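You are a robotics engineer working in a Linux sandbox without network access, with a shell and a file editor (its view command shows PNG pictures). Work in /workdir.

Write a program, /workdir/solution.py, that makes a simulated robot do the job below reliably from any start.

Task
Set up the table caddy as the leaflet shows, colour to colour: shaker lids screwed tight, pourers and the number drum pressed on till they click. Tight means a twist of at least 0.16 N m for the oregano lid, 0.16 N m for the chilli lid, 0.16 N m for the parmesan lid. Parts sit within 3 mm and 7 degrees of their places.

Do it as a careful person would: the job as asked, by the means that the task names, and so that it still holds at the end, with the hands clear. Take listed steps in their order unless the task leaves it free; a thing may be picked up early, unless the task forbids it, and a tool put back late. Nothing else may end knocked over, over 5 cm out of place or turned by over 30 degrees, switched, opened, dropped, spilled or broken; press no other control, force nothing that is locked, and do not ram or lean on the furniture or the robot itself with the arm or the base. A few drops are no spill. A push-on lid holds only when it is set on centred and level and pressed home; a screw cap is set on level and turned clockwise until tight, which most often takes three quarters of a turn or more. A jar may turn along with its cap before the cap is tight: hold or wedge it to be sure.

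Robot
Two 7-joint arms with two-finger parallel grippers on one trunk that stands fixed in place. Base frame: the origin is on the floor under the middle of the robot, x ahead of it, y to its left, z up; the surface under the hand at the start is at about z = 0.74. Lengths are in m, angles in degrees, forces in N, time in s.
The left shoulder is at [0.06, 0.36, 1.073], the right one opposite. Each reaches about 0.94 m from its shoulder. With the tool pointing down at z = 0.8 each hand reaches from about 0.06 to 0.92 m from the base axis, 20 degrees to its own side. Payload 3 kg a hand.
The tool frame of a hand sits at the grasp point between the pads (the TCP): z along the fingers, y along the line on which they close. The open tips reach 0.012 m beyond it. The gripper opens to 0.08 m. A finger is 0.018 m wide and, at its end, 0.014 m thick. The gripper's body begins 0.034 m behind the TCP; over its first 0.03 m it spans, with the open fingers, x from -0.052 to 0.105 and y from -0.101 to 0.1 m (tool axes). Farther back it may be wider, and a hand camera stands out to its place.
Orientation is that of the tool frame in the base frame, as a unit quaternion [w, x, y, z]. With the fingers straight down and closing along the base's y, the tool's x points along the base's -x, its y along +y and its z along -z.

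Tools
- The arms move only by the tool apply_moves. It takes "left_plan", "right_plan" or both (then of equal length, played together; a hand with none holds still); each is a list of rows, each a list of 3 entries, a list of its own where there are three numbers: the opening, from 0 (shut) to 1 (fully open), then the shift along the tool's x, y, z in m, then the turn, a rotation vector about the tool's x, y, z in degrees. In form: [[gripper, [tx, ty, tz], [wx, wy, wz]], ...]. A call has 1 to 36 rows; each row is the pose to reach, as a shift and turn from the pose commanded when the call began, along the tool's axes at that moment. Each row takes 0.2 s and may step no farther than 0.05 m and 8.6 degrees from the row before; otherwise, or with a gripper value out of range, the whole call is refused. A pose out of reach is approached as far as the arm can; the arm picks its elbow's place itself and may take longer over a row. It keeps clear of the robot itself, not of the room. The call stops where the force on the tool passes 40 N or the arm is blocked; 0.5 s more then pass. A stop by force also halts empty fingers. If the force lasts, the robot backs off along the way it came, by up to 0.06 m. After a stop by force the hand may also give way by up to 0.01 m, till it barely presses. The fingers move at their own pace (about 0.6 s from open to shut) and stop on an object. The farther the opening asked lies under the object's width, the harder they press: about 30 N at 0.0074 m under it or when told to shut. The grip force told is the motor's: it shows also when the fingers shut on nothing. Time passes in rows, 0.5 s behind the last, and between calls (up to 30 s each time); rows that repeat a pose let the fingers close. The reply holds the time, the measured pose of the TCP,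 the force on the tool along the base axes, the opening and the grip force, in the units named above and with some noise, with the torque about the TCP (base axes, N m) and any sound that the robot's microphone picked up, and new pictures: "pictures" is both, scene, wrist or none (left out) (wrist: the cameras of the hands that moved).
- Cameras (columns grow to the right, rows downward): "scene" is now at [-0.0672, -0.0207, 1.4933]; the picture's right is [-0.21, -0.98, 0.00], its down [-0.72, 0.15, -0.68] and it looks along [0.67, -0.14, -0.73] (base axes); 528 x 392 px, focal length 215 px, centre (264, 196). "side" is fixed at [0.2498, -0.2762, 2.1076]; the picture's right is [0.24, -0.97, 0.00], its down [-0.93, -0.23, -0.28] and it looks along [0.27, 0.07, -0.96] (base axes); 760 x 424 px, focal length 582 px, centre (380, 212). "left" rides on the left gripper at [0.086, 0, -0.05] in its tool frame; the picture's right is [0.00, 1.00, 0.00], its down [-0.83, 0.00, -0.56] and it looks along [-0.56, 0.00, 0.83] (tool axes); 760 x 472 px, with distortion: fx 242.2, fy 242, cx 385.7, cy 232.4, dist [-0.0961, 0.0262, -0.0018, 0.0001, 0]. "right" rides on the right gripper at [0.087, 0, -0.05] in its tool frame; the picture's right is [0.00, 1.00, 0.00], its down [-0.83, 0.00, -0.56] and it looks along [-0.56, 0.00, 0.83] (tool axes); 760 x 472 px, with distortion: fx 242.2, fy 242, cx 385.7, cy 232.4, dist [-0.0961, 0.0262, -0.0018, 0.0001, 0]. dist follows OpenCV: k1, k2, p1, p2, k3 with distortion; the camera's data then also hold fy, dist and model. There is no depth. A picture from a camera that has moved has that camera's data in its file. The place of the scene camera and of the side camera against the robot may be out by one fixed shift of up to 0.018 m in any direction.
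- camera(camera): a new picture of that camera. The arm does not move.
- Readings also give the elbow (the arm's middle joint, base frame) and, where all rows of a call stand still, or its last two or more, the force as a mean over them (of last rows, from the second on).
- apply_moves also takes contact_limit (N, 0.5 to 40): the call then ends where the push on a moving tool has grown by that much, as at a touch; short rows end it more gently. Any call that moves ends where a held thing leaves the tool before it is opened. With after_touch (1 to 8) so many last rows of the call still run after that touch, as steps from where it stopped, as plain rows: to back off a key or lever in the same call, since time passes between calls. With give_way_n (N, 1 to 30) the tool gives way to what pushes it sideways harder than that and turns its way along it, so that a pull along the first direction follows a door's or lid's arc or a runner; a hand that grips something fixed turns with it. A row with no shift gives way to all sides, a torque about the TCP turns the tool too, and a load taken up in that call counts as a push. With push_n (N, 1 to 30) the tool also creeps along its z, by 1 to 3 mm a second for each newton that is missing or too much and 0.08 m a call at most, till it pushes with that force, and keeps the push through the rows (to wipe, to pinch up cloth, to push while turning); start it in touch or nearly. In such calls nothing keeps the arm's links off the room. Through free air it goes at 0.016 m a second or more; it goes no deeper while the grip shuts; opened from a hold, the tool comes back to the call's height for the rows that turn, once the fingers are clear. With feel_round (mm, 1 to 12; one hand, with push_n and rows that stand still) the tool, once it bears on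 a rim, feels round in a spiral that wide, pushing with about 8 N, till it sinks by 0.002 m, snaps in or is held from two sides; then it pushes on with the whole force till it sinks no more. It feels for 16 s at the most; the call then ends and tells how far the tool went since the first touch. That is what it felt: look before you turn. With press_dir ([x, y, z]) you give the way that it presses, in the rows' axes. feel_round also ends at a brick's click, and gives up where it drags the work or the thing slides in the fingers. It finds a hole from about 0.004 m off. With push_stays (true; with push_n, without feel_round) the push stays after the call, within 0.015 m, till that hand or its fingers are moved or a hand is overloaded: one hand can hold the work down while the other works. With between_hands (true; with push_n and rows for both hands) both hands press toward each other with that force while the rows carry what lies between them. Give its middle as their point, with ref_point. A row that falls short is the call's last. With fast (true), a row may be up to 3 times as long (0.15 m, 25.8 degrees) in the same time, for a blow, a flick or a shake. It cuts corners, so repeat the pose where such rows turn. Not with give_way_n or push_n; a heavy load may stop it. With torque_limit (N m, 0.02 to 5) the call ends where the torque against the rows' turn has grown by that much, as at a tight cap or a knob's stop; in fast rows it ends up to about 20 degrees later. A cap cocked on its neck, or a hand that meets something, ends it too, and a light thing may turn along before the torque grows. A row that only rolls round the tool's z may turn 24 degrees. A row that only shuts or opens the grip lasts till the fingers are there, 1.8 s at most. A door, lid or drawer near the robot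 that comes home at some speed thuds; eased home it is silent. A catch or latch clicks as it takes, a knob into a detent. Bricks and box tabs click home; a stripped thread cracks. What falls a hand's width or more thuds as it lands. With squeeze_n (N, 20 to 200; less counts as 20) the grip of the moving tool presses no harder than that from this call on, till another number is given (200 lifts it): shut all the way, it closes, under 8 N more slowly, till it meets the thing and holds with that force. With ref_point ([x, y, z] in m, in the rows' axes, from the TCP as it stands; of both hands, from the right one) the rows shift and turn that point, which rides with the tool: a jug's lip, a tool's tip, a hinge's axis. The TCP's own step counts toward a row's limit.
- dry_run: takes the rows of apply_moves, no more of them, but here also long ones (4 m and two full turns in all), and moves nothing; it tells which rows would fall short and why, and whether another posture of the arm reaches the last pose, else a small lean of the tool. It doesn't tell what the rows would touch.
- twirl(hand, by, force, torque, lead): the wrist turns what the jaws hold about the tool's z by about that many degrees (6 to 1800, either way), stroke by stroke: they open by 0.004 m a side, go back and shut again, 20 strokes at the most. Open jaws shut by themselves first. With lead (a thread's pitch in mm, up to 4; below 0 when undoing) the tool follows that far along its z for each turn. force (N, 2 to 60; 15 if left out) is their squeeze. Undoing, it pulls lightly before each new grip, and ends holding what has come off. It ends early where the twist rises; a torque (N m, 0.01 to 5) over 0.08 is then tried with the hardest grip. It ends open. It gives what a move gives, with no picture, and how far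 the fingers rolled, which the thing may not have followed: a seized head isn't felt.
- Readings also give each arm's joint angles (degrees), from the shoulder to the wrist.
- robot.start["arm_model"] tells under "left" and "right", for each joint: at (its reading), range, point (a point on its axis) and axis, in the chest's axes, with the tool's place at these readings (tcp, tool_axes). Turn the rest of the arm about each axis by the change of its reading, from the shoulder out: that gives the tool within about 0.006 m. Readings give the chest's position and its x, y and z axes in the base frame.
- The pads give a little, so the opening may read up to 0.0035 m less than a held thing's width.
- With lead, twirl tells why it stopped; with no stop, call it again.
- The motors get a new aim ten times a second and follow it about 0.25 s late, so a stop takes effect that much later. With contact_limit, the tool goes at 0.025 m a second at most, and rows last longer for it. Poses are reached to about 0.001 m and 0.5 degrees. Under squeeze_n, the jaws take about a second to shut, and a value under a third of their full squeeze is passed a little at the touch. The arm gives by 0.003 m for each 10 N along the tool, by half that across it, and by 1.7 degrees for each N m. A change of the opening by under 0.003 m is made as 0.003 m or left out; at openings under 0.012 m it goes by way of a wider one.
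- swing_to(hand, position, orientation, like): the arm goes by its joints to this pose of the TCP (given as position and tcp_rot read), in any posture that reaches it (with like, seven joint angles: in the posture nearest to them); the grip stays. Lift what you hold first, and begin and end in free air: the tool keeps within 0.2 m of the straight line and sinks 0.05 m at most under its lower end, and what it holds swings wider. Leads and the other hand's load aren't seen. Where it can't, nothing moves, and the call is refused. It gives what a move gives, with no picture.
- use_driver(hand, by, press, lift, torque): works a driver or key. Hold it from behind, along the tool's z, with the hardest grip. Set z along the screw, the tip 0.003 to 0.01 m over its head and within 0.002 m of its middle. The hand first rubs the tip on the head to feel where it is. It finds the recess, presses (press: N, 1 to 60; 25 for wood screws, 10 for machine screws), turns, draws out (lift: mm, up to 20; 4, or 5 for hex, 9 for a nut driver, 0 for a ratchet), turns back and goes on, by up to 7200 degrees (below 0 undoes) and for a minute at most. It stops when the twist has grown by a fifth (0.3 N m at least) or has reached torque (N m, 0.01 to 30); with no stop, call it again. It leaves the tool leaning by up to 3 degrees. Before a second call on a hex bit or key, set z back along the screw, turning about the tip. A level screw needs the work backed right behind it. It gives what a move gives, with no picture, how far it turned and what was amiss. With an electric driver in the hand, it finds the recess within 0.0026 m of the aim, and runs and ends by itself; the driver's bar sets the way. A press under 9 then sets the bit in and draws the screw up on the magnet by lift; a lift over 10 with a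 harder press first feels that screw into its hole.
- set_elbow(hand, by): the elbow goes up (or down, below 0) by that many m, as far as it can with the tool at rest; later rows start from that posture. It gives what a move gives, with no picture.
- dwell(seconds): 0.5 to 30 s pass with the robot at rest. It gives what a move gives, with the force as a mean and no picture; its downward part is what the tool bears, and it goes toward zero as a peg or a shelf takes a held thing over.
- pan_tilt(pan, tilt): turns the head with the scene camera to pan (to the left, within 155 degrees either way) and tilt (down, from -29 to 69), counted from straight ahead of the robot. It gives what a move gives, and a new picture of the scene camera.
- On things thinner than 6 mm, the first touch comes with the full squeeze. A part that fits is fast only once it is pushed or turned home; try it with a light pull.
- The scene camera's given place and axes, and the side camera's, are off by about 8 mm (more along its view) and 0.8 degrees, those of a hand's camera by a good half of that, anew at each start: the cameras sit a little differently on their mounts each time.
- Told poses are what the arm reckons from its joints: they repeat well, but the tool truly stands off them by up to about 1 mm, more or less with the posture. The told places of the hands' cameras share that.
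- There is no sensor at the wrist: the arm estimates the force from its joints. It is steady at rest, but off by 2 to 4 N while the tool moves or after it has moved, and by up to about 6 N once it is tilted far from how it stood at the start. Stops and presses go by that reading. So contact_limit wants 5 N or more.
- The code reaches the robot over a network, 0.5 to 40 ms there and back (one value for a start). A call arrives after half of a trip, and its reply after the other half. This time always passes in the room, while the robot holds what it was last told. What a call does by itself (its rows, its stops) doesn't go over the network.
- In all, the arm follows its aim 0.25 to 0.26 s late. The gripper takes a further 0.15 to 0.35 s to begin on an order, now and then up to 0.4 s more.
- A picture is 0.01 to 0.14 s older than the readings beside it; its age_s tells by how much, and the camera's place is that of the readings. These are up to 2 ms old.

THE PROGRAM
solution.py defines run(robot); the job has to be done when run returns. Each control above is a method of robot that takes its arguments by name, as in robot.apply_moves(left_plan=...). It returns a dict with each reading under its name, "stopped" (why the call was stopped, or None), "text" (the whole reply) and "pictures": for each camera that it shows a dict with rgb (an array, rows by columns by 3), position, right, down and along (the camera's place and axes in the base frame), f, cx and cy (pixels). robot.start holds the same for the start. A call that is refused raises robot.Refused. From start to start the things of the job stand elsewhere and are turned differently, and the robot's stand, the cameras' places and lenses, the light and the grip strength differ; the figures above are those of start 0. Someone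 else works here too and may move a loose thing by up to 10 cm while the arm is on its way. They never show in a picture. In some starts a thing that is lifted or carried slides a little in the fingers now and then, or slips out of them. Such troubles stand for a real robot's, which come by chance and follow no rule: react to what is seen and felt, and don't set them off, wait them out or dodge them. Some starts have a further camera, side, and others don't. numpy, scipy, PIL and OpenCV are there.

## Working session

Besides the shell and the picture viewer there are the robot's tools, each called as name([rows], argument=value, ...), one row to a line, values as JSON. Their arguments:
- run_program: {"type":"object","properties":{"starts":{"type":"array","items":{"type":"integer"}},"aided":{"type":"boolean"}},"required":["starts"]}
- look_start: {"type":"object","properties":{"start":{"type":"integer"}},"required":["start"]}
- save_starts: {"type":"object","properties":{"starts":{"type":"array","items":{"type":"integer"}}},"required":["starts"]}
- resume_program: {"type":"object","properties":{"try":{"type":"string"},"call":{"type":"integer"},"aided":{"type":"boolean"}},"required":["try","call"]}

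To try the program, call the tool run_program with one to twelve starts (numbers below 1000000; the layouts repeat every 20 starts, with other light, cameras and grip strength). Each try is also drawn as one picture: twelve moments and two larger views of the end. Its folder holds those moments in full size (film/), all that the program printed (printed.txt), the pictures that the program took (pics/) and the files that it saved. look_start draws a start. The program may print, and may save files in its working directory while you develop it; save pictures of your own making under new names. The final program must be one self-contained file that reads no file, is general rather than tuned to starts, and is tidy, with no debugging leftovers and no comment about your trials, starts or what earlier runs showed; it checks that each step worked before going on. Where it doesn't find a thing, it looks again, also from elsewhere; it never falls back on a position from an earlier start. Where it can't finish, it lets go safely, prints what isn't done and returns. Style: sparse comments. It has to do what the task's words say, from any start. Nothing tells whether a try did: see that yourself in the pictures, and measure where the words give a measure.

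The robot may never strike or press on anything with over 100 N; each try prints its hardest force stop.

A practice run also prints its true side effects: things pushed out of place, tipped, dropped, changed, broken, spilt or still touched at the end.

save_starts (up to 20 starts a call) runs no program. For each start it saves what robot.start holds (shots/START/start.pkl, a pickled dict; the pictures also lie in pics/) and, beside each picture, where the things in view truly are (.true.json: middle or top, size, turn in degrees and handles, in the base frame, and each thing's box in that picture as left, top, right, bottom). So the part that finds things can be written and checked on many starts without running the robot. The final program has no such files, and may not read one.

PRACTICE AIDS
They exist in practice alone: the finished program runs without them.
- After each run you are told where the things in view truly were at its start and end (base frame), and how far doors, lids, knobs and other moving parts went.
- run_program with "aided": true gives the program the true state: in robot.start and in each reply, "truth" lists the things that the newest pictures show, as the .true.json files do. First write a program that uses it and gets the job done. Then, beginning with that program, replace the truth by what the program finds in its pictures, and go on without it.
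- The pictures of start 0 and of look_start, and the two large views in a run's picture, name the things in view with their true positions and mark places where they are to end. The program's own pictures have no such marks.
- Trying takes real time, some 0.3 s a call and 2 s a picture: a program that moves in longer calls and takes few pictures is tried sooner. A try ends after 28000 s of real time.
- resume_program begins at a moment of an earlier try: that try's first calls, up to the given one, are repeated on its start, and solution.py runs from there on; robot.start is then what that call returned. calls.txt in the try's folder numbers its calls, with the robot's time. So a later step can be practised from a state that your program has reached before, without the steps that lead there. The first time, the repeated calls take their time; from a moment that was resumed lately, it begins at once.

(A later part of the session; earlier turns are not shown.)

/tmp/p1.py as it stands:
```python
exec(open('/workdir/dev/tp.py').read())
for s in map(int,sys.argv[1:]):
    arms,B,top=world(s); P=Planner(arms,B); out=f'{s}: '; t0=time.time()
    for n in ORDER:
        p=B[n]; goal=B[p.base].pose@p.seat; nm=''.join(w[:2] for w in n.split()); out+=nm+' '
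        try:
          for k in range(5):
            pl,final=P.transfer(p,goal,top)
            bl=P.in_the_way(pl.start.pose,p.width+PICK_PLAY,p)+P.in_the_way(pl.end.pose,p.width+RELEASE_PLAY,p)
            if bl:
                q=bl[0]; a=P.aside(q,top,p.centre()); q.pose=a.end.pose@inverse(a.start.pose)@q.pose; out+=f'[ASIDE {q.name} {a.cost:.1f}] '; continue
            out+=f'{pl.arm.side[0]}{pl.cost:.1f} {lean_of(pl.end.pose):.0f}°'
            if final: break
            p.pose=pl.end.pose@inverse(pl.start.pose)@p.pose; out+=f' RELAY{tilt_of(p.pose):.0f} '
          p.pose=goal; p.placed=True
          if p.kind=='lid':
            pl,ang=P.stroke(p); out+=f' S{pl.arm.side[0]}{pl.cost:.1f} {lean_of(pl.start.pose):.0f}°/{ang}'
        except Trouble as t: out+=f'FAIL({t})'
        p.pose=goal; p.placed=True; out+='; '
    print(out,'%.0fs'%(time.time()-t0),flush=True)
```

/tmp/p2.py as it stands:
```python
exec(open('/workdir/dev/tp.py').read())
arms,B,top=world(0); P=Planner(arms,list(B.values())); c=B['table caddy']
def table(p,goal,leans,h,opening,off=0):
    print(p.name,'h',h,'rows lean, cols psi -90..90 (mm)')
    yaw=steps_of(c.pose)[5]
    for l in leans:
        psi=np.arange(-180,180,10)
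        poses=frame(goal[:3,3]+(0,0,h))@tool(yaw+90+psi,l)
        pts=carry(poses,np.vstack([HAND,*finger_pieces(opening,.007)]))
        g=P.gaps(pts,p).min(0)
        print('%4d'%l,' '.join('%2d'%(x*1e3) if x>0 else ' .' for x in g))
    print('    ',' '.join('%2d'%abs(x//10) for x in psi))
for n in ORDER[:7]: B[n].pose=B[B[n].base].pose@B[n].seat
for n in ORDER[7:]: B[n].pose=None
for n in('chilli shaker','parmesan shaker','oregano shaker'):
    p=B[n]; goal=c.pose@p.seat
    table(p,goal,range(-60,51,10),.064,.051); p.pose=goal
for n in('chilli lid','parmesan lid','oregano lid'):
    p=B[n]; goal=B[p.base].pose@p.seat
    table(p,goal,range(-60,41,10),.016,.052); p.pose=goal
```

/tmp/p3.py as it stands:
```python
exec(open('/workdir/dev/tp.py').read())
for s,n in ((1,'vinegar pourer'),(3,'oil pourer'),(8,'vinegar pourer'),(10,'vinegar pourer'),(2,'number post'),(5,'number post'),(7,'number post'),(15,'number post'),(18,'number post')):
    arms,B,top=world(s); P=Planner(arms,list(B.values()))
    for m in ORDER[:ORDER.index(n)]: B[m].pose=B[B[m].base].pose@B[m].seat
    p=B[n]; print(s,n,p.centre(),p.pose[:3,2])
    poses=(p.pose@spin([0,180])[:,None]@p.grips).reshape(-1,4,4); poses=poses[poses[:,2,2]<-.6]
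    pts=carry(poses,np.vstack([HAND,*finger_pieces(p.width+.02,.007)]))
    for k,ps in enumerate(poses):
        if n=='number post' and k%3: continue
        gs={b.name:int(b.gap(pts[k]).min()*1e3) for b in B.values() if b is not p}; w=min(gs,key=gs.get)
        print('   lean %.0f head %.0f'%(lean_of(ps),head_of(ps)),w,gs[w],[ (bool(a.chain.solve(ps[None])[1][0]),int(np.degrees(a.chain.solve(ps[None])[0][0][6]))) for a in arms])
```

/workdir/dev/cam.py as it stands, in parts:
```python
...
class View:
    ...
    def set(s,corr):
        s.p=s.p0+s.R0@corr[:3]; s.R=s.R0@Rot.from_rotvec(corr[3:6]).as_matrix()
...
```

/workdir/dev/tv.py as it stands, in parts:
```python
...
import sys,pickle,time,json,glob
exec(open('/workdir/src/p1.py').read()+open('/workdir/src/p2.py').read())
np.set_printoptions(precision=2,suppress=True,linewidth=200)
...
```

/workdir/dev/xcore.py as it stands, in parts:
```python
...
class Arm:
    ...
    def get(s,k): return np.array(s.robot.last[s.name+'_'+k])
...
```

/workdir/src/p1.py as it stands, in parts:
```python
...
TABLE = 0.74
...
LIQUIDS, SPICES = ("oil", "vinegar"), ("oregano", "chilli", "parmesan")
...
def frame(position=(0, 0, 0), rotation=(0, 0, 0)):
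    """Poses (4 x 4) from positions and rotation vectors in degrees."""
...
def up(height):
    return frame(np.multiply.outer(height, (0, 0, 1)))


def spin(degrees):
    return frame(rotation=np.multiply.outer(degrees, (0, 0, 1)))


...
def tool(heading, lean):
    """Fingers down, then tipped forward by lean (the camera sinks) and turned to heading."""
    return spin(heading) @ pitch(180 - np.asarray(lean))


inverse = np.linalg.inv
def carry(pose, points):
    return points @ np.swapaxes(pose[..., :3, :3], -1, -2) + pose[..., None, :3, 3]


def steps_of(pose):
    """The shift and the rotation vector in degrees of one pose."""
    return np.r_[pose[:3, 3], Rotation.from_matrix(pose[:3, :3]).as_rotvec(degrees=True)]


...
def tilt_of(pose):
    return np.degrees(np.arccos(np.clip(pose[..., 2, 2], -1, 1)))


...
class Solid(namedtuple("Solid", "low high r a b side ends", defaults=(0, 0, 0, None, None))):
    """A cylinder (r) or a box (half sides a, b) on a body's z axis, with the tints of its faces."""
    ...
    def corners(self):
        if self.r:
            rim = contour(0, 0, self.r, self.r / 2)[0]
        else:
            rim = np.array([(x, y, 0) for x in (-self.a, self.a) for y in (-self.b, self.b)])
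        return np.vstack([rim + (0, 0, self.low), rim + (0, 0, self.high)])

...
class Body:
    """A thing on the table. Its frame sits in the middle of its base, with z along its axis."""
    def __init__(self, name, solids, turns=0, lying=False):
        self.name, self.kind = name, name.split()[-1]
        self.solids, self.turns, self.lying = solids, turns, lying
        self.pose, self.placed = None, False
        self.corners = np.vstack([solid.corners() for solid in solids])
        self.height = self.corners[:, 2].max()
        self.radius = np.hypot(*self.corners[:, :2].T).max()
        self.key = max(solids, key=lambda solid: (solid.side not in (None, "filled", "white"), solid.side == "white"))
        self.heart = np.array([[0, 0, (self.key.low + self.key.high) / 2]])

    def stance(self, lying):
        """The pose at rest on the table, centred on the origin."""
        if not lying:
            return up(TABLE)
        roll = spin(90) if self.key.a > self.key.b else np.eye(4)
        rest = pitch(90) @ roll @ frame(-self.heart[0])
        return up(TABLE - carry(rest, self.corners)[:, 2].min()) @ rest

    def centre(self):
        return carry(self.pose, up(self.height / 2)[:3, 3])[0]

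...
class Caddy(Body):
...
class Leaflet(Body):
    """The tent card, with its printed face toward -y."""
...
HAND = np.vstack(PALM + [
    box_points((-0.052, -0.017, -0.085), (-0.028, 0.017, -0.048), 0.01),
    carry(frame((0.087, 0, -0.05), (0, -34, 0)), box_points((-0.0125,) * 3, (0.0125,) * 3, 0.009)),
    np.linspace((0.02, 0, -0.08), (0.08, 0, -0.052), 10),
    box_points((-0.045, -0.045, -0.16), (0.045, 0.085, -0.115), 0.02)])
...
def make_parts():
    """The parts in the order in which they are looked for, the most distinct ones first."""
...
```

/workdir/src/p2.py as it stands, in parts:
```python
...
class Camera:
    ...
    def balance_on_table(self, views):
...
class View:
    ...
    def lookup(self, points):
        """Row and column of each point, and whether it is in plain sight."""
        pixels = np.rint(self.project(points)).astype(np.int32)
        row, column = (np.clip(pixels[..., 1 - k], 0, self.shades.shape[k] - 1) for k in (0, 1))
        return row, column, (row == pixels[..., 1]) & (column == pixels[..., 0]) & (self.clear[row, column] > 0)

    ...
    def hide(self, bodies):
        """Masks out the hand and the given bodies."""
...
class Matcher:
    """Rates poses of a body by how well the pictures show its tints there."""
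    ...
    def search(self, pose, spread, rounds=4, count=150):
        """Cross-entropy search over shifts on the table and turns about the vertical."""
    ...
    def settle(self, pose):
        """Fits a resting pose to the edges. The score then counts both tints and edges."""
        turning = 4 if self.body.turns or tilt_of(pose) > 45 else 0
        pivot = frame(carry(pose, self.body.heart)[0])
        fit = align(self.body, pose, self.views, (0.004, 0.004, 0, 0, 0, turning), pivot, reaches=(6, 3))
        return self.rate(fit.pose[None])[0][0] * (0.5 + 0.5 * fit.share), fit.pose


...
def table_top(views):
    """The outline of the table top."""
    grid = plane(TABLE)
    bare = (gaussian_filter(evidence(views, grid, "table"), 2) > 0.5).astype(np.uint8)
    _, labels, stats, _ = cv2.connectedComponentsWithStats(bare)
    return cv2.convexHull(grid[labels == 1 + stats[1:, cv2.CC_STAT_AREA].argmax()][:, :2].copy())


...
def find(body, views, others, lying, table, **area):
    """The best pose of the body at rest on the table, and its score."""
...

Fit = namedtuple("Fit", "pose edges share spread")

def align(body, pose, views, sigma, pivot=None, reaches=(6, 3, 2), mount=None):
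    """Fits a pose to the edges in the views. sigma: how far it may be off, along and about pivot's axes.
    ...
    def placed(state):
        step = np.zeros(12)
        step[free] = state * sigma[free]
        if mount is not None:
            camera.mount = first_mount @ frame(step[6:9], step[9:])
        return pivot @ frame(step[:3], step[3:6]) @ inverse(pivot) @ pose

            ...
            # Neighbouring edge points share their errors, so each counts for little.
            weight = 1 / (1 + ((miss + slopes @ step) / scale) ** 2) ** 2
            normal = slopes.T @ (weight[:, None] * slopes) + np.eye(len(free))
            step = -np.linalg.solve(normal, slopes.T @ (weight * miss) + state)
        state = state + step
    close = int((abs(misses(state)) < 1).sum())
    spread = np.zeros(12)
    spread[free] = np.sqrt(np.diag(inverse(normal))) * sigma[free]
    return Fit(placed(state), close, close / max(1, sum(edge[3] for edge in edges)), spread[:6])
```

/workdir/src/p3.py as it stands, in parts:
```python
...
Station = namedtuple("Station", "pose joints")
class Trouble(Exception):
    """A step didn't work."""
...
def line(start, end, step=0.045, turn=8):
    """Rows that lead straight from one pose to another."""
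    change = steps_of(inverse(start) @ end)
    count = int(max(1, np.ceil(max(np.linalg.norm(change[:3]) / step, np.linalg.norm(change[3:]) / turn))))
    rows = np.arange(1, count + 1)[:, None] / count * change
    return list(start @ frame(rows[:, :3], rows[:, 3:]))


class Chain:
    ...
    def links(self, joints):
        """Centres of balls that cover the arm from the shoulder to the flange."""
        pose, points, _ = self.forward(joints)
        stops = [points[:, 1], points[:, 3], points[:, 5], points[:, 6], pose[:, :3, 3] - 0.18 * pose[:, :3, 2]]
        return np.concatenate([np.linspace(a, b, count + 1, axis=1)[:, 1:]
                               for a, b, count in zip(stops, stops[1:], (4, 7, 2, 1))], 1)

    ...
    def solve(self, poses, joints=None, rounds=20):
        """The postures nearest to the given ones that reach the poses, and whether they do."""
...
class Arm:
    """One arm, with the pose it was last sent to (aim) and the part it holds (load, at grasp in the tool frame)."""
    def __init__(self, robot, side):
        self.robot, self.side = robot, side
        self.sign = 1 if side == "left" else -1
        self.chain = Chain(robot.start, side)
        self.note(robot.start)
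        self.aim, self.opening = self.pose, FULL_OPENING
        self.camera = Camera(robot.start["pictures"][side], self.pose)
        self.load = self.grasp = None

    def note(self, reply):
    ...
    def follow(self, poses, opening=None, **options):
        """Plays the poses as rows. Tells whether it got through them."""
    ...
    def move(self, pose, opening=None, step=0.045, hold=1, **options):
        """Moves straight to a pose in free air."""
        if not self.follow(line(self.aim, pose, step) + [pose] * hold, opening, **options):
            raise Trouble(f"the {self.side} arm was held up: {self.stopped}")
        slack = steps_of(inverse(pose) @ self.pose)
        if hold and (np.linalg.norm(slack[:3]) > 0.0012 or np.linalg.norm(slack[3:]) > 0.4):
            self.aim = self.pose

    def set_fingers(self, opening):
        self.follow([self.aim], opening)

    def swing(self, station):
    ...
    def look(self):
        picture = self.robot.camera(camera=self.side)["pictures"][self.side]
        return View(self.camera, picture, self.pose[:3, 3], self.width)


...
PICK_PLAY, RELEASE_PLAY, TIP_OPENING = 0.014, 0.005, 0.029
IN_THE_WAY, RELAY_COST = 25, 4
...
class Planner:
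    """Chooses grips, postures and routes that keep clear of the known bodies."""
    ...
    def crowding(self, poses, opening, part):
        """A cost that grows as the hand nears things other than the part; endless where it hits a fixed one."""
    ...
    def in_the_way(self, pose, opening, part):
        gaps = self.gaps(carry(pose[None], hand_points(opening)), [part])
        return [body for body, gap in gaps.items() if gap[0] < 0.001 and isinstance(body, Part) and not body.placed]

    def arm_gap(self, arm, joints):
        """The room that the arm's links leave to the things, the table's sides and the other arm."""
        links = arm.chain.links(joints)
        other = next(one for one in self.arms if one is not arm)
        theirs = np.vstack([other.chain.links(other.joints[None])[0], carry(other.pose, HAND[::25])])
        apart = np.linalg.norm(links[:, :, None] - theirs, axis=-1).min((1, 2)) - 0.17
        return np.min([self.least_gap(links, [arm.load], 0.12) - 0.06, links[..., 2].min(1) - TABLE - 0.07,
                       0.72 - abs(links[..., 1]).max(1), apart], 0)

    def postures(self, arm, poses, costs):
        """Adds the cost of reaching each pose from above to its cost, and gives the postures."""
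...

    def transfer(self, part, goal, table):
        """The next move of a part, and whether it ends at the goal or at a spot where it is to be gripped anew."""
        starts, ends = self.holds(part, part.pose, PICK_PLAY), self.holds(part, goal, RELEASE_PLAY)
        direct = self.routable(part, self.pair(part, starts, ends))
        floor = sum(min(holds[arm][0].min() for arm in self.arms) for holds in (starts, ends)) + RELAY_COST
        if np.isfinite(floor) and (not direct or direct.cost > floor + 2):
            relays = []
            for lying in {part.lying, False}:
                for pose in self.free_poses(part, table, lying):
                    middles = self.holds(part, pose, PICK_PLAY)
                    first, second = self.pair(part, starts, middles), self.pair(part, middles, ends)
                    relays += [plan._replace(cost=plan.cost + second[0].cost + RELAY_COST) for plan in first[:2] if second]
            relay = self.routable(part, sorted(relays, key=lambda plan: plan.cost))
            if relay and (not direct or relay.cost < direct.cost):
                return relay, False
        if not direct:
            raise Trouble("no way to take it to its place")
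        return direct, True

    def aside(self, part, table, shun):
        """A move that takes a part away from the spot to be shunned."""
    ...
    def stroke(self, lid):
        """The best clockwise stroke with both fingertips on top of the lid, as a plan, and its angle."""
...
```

```bash
cd /workdir; python3 - <<'E'
s=open('src/p3.py').read()
s=s.replace('''        self.load = self.grasp = None
''','''        self.load = self.grasp = self.seen = None
        rest = frame((0.3, 0.48 * self.sign, 1.12)) @ tool(0, 0)
        self.rest = Station(rest, self.chain.solve(rest[None])[0][0])
''')
s=s.replace("other.chain.links(other.joints[None])[0], carry(other.pose, HAND[::25])","other.chain.links(other.rest.joints[None])[0], carry(other.rest.pose, HAND[::25])")
s=s.replace("the table's sides and the other arm.","the table's sides and the other arm at rest.")
s=s.replace("def transfer(self, part, goal, table):","def transfer(self, part, goal, table, eager=False):").replace("(not direct or direct.cost > floor + 2)","(not direct or not eager and direct.cost > floor + 2)")
open('src/p3.py','w').write(s)
E
cat > src/p4.py <<'E'


# ---------------------------------------------------------------- the scene

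LOAD_SIGMA = (0.004, 0.0006, 0.004, 0, 5, 0)


class Scene:
    """Where everything is, kept up to date from the wrist pictures."""

    def __init__(self):
        self.parts, self.caddy, self.leaflet = make_parts(), Caddy(), Leaflet()
        self.bodies = {body.name: body for body in (self.caddy, self.leaflet, *self.parts.values())}
        self.table = None

    def others(self, body):
        return [other for other in self.bodies.values() if other is not body and other.pose is not None]

    def goal(self, part):
        return self.bodies[part.base].pose @ part.seat

    def mask(self, body, views):
        """Hides whatever may stand in front of the body."""
        foot = carry(body.pose, body.key.corners())[:, 2].min()
        for view in views:
            eye = view.pose[:3, 3]
            reach = np.linalg.norm(body.centre() - eye) + body.radius
            view.hide([other for other in self.others(body) if np.linalg.norm(other.centre() - eye) < reach
                       and carry(other.pose, other.corners)[:, 2].max() > foot + 0.004 and other.name != body.on])

    def measure(self, body, views, sigma, **options):
        self.mask(body, views)
        return align(body, body.pose, views, sigma, **options)

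    def seek(self, body, views, **area):
        """The best resting pose of a body in the views, and its score."""
        return max((find(body, views, self.others(body), lying, self.table, **area) for lying in body.stances),
                   key=lambda item: item[0])

    def confirm(self, body, views):
        """Checks a loose body's place, and finds it nearby if it has been moved. Tells whether it was seen."""
        self.mask(body, views)
        matcher = Matcher(body, views, body.stance(tilt_of(body.pose) > 45))
        score, pose = matcher.settle(body.pose)
        if score < 0.4:
            other_score, other_pose = self.seek(body, views, centre=body.centre()[:2], reach=(0.15, 0.15))
            if other_score > score + 0.1:
                score, pose = other_score, other_pose
        if score >= 0.33:
            body.pose = pose
        return score >= 0.33

    def confirm_neighbours(self, spot, views, skip):
        for part in self.parts.values():
            if part.pose is not None and not part.placed and part is not skip and np.linalg.norm((part.centre() - spot)[:2]) < 0.2:
                self.mask(part, views)
                if np.mean([view.lookup(carry(part.pose, part.key.corners()))[2] for view in views]) > 0.8:
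                    self.confirm(part, views)

    def shift(self, body, pose):
        """Moves a body along with all that sits on it."""
        for part in self.parts.values():
            if part.placed and part.base == body.name:
                self.shift(part, pose @ inverse(body.pose) @ part.pose)
        body.pose = pose

    def track_caddy(self, views, doubt=0.003):
        fit = self.measure(self.caddy, views, (doubt, doubt, 0.0007, 0, 0, 300 * doubt), reaches=(8, 4, 2))
        if fit.share < 0.45 and fit.traced > 60:
            for view in views:
                view.hide([other for other in self.others(self.caddy) if not other.placed])
            pose = Matcher(self.caddy, views, self.caddy.stance(False)).search(self.caddy.pose, (0.05, 12), 6, 200)
            before = self.caddy.pose
            self.shift(self.caddy, pose)
            other = self.measure(self.caddy, views, (0.01, 0.01, 0.0007, 0, 0, 4), reaches=(14, 8, 4, 2))
            self.shift(self.caddy, before)
            fit = other if other.share > max(0.5, fit.share + 0.2) else fit
        if fit.share >= 0.45:
            fit.pose[2, 3] = np.clip(fit.pose[2, 3], TABLE - 0.0015, TABLE + 0.0015)
            self.shift(self.caddy, fit.pose)

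    def track_base(self, part, views):
        base = self.bodies[part.base]
        if base is not self.caddy:
            sigma = (0.0002, 0.0002, 0, 0.5, 0.5, 0) if base.kind == "post" else (0.0005, 0.0005, 0, 0, 0, 0)
            fit = self.measure(base, views, sigma, reaches=(4, 2))
            if fit.share > 0.4:
                base.pose = fit.pose

    def load_in_view(self, arm, view, guess, reaches):
        """Where the view shows the held part, in the tool frame."""
        arm.load.pose = view.hand @ guess
        fit = self.measure(arm.load, [view], LOAD_SIGMA, pivot=view.hand, reaches=reaches)
        return fit._replace(pose=inverse(view.hand) @ fit.pose)

    def track_load(self, arm, view):
        """Follows a slide of the held part by comparing the view with the one from when it was gripped."""
        part = arm.load
        fit = self.load_in_view(arm, view, arm.seen.pose, (3, 2))
        if fit.share < 0.8 * arm.seen.share:
            wide = self.load_in_view(arm, view, arm.seen.pose, (16, 10, 6, 3, 2))
            fit = wide if wide.share > fit.share + 0.1 else fit
        grasp = fit.pose @ inverse(arm.seen.pose) @ arm.grasp
        moved = np.linalg.norm(carry(grasp, part.corners) - carry(arm.grasp, part.corners), axis=1).max()
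        if moved > 0.0015 and fit.share > 0.6 * arm.seen.share:
            arm.grasp, arm.seen = grasp, fit
        part.pose = view.hand @ arm.grasp


# ---------------------------------------------------------------- the job

ORDER = [*(fill + " cruet" for fill in LIQUIDS), *(fill + " pourer" for fill in LIQUIDS), "napkin bundle",
         "number post", "number drum", "chilli shaker", "parmesan shaker", "oregano shaker",
         "chilli lid", "parmesan lid", "oregano lid", "toothpick dispenser"]
THREAD_TURN, THREAD_SINK = 540, 0.0044


class Outdated(Trouble):
    """Things aren't where they were when the move was planned."""


def probes(pitch_):
    """Offsets on a hexagonal grid, the likeliest first; the cameras judge x less well than y."""
    grid = np.array([(i + j / 2, j * 0.866, 0) for i in range(-5, 6) for j in range(-3, 4)])
    return pitch_ * grid[np.argsort(np.hypot(grid[:, 0] + 0.01, 1.6 * grid[:, 1]))][:25]


class Job:
    def __init__(self, robot):
        self.arms = [Arm(robot, "right"), Arm(robot, "left")]
        self.scene = Scene()
        self.planner = Planner(self.arms, self.scene.bodies)
        self.done = set()

    # Getting about

    def travel(self, arm, end, above=0.06):
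        """Takes the hand over the things to a pose straight above end."""
        if end is not arm.rest:
            for other in self.arms:
                if other is not arm:
                    self.park(other)
        route = self.planner.route(arm, Station(arm.pose, arm.joints), end, arm.load, arm.grasp, above)
        if not route:
            raise Trouble("no clear route")
        lift, stations = route
        if lift > 0.003:
            arm.move(up(lift) @ arm.aim, hold=0)
        for station in stations:
            arm.swing(station)

    def park(self, arm):
        if np.linalg.norm(arm.pose[:3, 3] - arm.rest.pose[:3, 3]) > 0.04:
            self.travel(arm, arm.rest, 0)

    def look_from(self, arm, poses):
        """The view from the easiest of these poses, or None."""
        costs, joints = self.planner.postures(arm, poses, self.planner.crowding(poses, arm.opening, None))
        for k in np.argsort(costs + 0.2 * np.linalg.norm(joints - arm.joints, axis=1))[:3]:
            station = Station(poses[k], joints[k])
            if costs[k] < IN_THE_WAY and self.planner.route(arm, Station(arm.pose, arm.joints), station, above=0):
                self.travel(arm, station, 0)
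                return arm.look()
        return None

    def look_at(self, arm, spot, headings, lean, distance):
        hands = tool(headings, lean)
        return self.look_from(arm, frame(spot) @ hands @ inverse(arm.camera.mount @ up(distance)) @ inverse(frame(rotation=steps_of(inverse(arm.camera.mount))[3:])))

    # Finding things

    def survey(self):
        """Finds the caddy, calibrates each wrist camera on it, and then finds the parts."""
        scene, caddy, views = self.scene, self.scene.caddy, []
        clutter = scene.bodies["clutter"] = Body("clutter", [Solid(0, 0.13, a=0.45, b=0.7)])
        clutter.pose = frame((0.7, 0, TABLE))
        for arm in self.arms[::-1]:
            arm.swing(arm.rest) if arm.side == "left" else None
        for arm in self.arms:
            side = arm.sign
            wide = [self.look_from(arm, (frame(spot) @ tool(heading, lean))[None]) for spot, heading, lean in (
                ((0.4, 0.3 * side, 1.05), 0, 0), ((0.58, 0.08 * side, 1.08), 0, -10), ((0.66, 0.38 * side, 1.06), -60 * side, 0))]
            wide = [view for view in wide if view]
            for view in wide:
                view.hide([])
            arm.camera.balance_on_table(wide)
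            views += wide
            scene.table = table_top(views)
            if caddy.pose is None:
                caddy.pose = find(caddy, views, [], False, scene.table)[1]
                if caddy.pose is None:
                    raise Trouble("the caddy can't be seen")
            self.find_leaflet(views)
            close = [self.look_at(arm, caddy.centre(), np.array([0, -12, 12]) + heading * side, lean, distance)
                     for heading, lean, distance in ((-30, -15, 0.27), (-100, -10, 0.28), (40, 0, 0.29), (-30, 15, 0.34))]
            close = [view for view in close if view]
            for view in close:
                view.hide([])
            fit = align(caddy, caddy.pose, close, (0.01, 0.01, 0.001, 0, 0, 3), reaches=(14, 10, 6, 3, 2), mount=(0.006,) * 3 + (0.6,) * 3)
            caddy.pose = fit.pose
            caddy.pose[2, 3] = TABLE
            views += close
        self.find_leaflet(views)
        del scene.bodies["clutter"]
        scores = {}
        for part in [*scene.parts.values()] * 2:
            if scores.get(part, 0) < 0.5:
                scores[part], part.pose = scene.seek(part, views)
        for part in sorted(scores, key=scores.get, reverse=True):
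            if scores[part] < 0.4:
                self.hunt(part)

    def find_leaflet(self, views):
        leaflet, caddy = self.scene.leaflet, self.scene.caddy
        for view in views:
            view.hide([caddy])
        behind = frame(caddy.pose[:3, 3] + (0.33, 0, 0), (0, 0, -90))
        leaflet.pose = Matcher(leaflet, views, leaflet.stance(False)).search(behind, (0.1, 12), 7, 200)

    def hunt(self, part):
        """Looks for a part from one place after another, beginning where it was last thought to be."""
        spots = [(x, y, TABLE) for x in (0.42, 0.68) for y in (-0.42, -0.15, 0.1, 0.35)]
        if part.pose is not None:
            last = np.r_[part.centre()[:2], TABLE]
            spots = [last] + sorted(spots, key=lambda spot: np.linalg.norm(spot - last))
        part.pose, views, best = None, [], (0.3, None)
        for spot in spots:
            for arm in sorted(self.arms, key=lambda arm: -arm.sign * spot[1]):
                view = self.look_at(arm, spot, np.arange(-90, 91, 30), 0, 0.32)
                if view:
                    views = views[-2:] + [view]
                    best = max(best, self.scene.seek(part, views), key=lambda item: item[0])
                    break
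            if best[0] > 0.45:
                break
        part.pose = best[1]

    # Handling

    def pick(self, part, plan):
        arm, scene = plan.arm, self.scene
        planned, grip = part.pose, inverse(part.pose) @ plan.start.pose
        lying = tilt_of(planned) > 45
        turning = 2 * (lying or part.turns > 0)
        opening = part.width + PICK_PLAY
        clear = carry(planned, part.key.corners() if lying else part.corners)[:, 2].max() + 0.02 - plan.start.pose[2, 3]
        self.travel(arm, plan.start, clear + 0.05)
        views = []
        for height in (None, clear):
            if height:
                arm.set_fingers(opening)
                arm.move(up(height) @ part.pose @ grip)
            views.append(arm.look())
            if not scene.confirm(part, views[-1:]):
                self.hunt(part)
                raise Outdated()
            scene.confirm_neighbours(part.centre(), views[-1:], part)
            if (np.linalg.norm(carry(part.pose, part.corners) - carry(planned, part.corners), axis=1).max() > 0.03
                    or self.planner.in_the_way(part.pose @ grip, opening, part)):
                raise Outdated()
        fit = scene.measure(part, views, (0.002, 0.002, 0.0005, 0, 0, turning), pivot=frame(part.centre()), reaches=(4, 2))
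        part.pose = fit.pose if fit.share > 0.35 else part.pose
        target = part.pose @ grip
        target[2, 3] = plan.start.pose[2, 3]
        if np.linalg.norm((target - arm.aim)[:2, 3]) > 0.003:
            arm.move(up(clear) @ target, hold=0)
        arm.move(target, step=0.005, contact_limit=12)
        arm.set_fingers(0)
        arm.move(arm.aim)
        if abs(arm.width - part.width) > 0.005:
            arm.set_fingers(opening)
            raise Trouble("the fingers didn't close on it")
        self.take_over(arm, part, grip)

    def take_over(self, arm, part, grip):
        """Works out how the part sits between the fingers that have just closed on it."""
        view = arm.look()
        held = inverse(view.hand) @ part.pose
        held[:3, :] = Rotation.align_vectors([(0, 1, 0)], [held[:3, :3] @ grip[:3, 1]])[0].as_matrix() @ held[:3, :]
        held[1, 3] -= (held @ grip)[1, 3]
        part.pose = view.hand @ held
        fit = self.scene.measure(part, [view], (0.0005, 0.0005, 0.0003, 0, 0, 0), reaches=(4, 2))
        arm.load, arm.grasp = part, inverse(view.hand) @ fit.pose
        arm.seen = self.scene.load_in_view(arm, view, arm.grasp, (3, 2))
        arm.seen = self.scene.load_in_view(arm, view, arm.seen.pose, (3, 2))

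    def check_load(self, arm):
        """Makes sure that the part is still held, and gives the view that shows how."""
        if arm.width < arm.load.width - 0.008:
            raise Trouble("it slipped out of the fingers")
        view = arm.look()
        self.scene.track_load(arm, view)
        return view

    def hand_for(self, arm, pose, near):
        """The hand's pose that brings the held part to pose, turned about its axis to come closest to near."""
        wish = inverse(pose) @ near @ arm.grasp
        angle = np.degrees(np.arctan2(wish[1, 0] - wish[0, 1], wish[0, 0] + wish[1, 1]))
        if arm.load.turns:
            angle = round(angle * arm.load.turns / 360) * 360 / arm.load.turns
        return pose @ spin(angle) @ inverse(arm.grasp)

    def lower(self, arm, target, step=0.003):
        """Goes down to just under target till it touches. Gives the height at which the hand then is over target."""
        goal = up(-0.003) @ target
        arm.follow(line(arm.aim, goal, step) + [goal], contact_limit=7)
        height = arm.pose[2, 3] - target[2, 3]
        arm.aim = up(height) @ target
        return height

    def release(self, arm, play, rise):
        part = arm.load
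        part.pose = arm.pose @ arm.grasp
        arm.load = arm.grasp = None
        arm.set_fingers(part.width + play)
        top = carry(part.pose, part.corners)[:, 2].max()
        arm.move(up(max(0, top - arm.pose[2, 3]) + rise) @ arm.aim)

    def set_down(self, plan, pose):
        """Puts the held part on the table."""
        arm, part = plan.arm, plan.arm.load
        self.travel(arm, plan.end)
        self.check_load(arm)
        target = self.hand_for(arm, pose, plan.end.pose)
        arm.move(up(0.012) @ target, hold=0)
        self.lower(arm, target)
        self.release(arm, PICK_PLAY, 0.03)
        part.pose = pose

    def seat(self, plan):
        """Puts the held part into or onto its base, trying neighbouring spots where it lands on the rim."""
        arm, part, scene = plan.arm, plan.arm.load, self.scene
        self.travel(arm, plan.end, part.entry + 0.05)
        views = [self.check_load(arm)]
        scene.track_caddy(views)
        arm.move(up(part.entry + 0.012) @ self.hand_for(arm, scene.goal(part), plan.end.pose))
        part.on = part.base
        for offset in probes(0.0006 if part.kind == "post" else 0.001):
            views.append(self.check_load(arm))
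            scene.track_caddy(views, 0.001)
            scene.track_base(part, views)
            views = []
            target = self.hand_for(arm, scene.goal(part), plan.end.pose)
            across = target[:3, 1] * (1, 1, 0)
            target = frame(offset[0] * np.cross((0, 0, 1), across) + offset[1] * across) @ target
            arm.move(up(part.entry + 0.004) @ target, hold=0)
            height = self.lower(arm, target)
            if part.kind in ("pourer", "drum"):
                if height < part.entry - 0.003 and self.press(arm):
                    break
            elif height < 0.45 * part.entry:
                break
            arm.move(up(part.entry + 0.01) @ target)
        else:
            raise Trouble("it won't go in")
        self.release(arm, RELEASE_PLAY, 0.02)
        part.pose, part.placed = scene.goal(part), True
        scene.caddy.empty.discard(part.name)

    def press(self, arm):
        """Pushes the held part straight down. Tells whether it clicked."""
        start = arm.aim
        for _ in range(2):
            if "click" in arm.text:
                return True
            arm.follow([start] * 8, push_n=26, press_dir=(-start[2, :3]).tolist())
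            arm.aim = up(arm.pose[2, 3] - start[2, 3]) @ start
        return "click" in arm.text

    def screw(self, lid):
        """Turns the lid with the fingertips on its top; their push keeps the shaker from turning along."""
        plan, angle = self.planner.stroke(lid)
        arm = plan.arm
        offset = inverse(frame(lid.pose[:3, 3])) @ plan.start.pose
        self.travel(arm, plan.start, 0.05)
        arm.set_fingers(TIP_OPENING)
        view = arm.look()
        self.scene.track_caddy([view])
        fit = self.scene.measure(lid, [view], (0.001, 0.001, 0, 0, 0, 0), reaches=(4, 2))
        lid.pose = fit.pose
        axis = frame(lid.pose[:3, 3])
        start, heights = axis @ offset, []
        arm.move(up(0.003) @ start)
        for _ in range(int(np.ceil((THREAD_TURN + 200) / angle))):
            turns = [axis @ spin(-part) @ offset for part in np.linspace(0, angle, 1 + int(np.ceil(angle / 8)))]
            base = arm.aim[2, 3] - start[2, 3]
            rows = [up(base) @ pose for pose in turns[:1] * 3 + turns + turns[-1:]]
            arm.follow(rows, push_n=30, press_dir=(-start[2, :3]).tolist())
            heights.append(arm.pose[2, 3])
            arm.aim = up(arm.pose[2, 3] - start[2, 3]) @ turns[-1]
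            arm.move(up(0.016) @ arm.aim, step=0.008)
            back = [up(arm.aim[2, 3] - start[2, 3]) @ pose for pose in turns[::-1][::3] + turns[:1]]
            arm.follow(back + [up(heights[-1] + 0.003 - start[2, 3]) @ start], fast=True)
        arm.move(up(0.03) @ start)
        lid.pose = up(-THREAD_SINK) @ lid.pose

    def install(self, part):
        scene, eager = self.scene, False
        for _ in range(8):
            try:
                if part.pose is None:
                    self.hunt(part)
                if part.pose is None:
                    raise Trouble("it can't be found")
                plan, final = self.planner.transfer(part, scene.goal(part), scene.table, eager)
                blockers = self.planner.in_the_way(plan.start.pose, part.width + PICK_PLAY, part)
                blockers += self.planner.in_the_way(plan.end.pose, part.width + RELEASE_PLAY, part)
                moved = blockers[0] if blockers else part
                if blockers:
                    plan = self.planner.aside(moved, scene.table, plan.start.pose[:3, 3])
                rest = plan.end.pose @ inverse(plan.start.pose) @ moved.pose
                self.pick(moved, plan)
                if blockers or not final:
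                    self.set_down(plan, rest)
                    eager |= not blockers
                    continue
                self.seat(plan)
                if part.kind == "lid":
                    self.screw(part)
                self.done.add(part.name)
                return
            except Outdated:
                continue
            except Trouble as trouble:
                print(f"{part.name}: {trouble}")
                self.recover()
                if part.placed:
                    return

    def recover(self):
        for arm in self.arms:
            part = arm.load
            if part:
                part.on = None
                if arm.width < part.width - 0.008:
                    part.pose = arm.pose @ arm.grasp
                    arm.load = arm.grasp = None
                    self.hunt(part)
                else:
                    raise Trouble("stuck")

    def run(self):
        self.survey()
        for name in ORDER:
            part = self.scene.parts[name]
            if part.base == self.scene.caddy.name or part.base in self.done:
                self.install(part)
        for arm in self.arms:
            self.park(arm)


def run(robot):
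    job = Job(robot)
    try:
        job.run()
    except Trouble as trouble:
        print(f"Stopped: {trouble}")
    missing = [name for name in ORDER if name not in job.done]
    print("Not done: " + ", ".join(missing) if missing else "The caddy is set up.")
E
python3 - <<'E'
s=open('/workdir/src/p1.py').read()
s=s.replace("self.pose, self.placed = None, False","self.pose, self.placed, self.on = None, False, None\n        self.stances = [lying]")
open('/workdir/src/p1.py','w').write(s)
s=open('/workdir/src/p2.py').read()
s=s.replace('Fit = namedtuple("Fit", "pose edges share spread")','Fit = namedtuple("Fit", "pose traced share spread")')
s=s.replace("    return Fit(placed(state), close, close / max(1, sum(edge[3] for edge in edges)), spread[:6])","    traced = sum(edge[3] for edge in edges)\n    return Fit(placed(state), traced, close / max(1, traced), spread[:6])")
open('/workdir/src/p2.py','w').write(s)
s=open('/workdir/src/p4.py').read()
a=s.index("        hands = tool(headings, lean)"); b=s.index("    # Finding things")
s=s[:a]+'''        focus = carry(arm.camera.mount, np.array([[0, 0, distance]]))[0]
        return self.look_from(arm, frame(spot) @ tool(headings, lean) @ frame(-focus))

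'''+s[b:]
s=s.replace('''        for arm in self.arms[::-1]:
            arm.swing(arm.rest) if arm.side == "left" else None
''','''        self.arms[1].swing(self.arms[1].rest)
''')
open('/workdir/src/p4.py','w').write(s)
E
/usr/bin/env python3 - <<'E'
import pickle
L=pickle.load(open('/workdir/runs/005_start17/log.pkl','rb'))
for n,kw,r,dt in L:
    if r.get('stopped'): print(r['text']); print(r.keys()); print(repr(r['stopped'])); break
E
```

```text
time_s: 50.9
left_position: [0.5175, 0.0938, 0.808]
left_tcp_rot: [-0.003, -0.002, 1.0, 0.003]
left_contact_force: [-0.4, -1.1, -0.2]
left_moment: [-0.02, 0.06, -0.01]
left_gripper_width: 0.043
left_grip_force: 23.4
left_joint angles: [31.9, 24.1, -1.6, 130.7, 1.4, 25.7, 29.5]
left_elbow: [0.2351, 0.2541, 1.328]
right_position: [0.4, -0.4201, 1.0996]
right_tcp_rot: [0.002, 0.0, 1.0, 0.001]
right_contact_force: [-0.6, -0.3, 0.0]
right_moment: [0.08, -0.13, -0.01]
right_gripper_width: 0.08
right_grip_force: 0.1
right_joint angles: [-7.7, -38.3, -2.1, 150.0, -1.3, 68.0, -8.9]
right_elbow: [-0.0699, -0.3449, 1.372]
left joints allow a turn about the tool's z of: [280.0, -130.0]
chest position: [-0.0001, -0.0, 1.0731]
chest axes: [[1.0, 0.0, 0.0], [0.0, 1.0, 0.0], [0.0, 0.0, 1.0]]
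head pan, tilt: [-0.6, 51.1]
stopped in row 11 (left hand): the force on the tool changed by as much as was asked; the commanded pose now lies on the row's line, as far along as the tool got
dict_keys(['stopped', 'text', 'time_s', 'left_position', 'left_tcp_rot', 'left_contact_force', 'left_moment', 'left_gripper_width', 'left_grip_force', 'left_joint angles', 'left_elbow', 'right_position', 'right_tcp_rot', 'right_contact_force', 'right_moment', 'right_gripper_width', 'right_grip_force', 'right_joint angles', 'right_elbow', "left joints allow a turn about the tool's z of", 'chest position', 'chest axes', 'head pan, tilt', 'stopped in row 11 (left hand)', 'truth', 'pictures'])
"stopped in row 11 (left hand): the force on the tool changed by as much as was asked; the commanded pose now lies on the row's line, as far along as the tool got"
```

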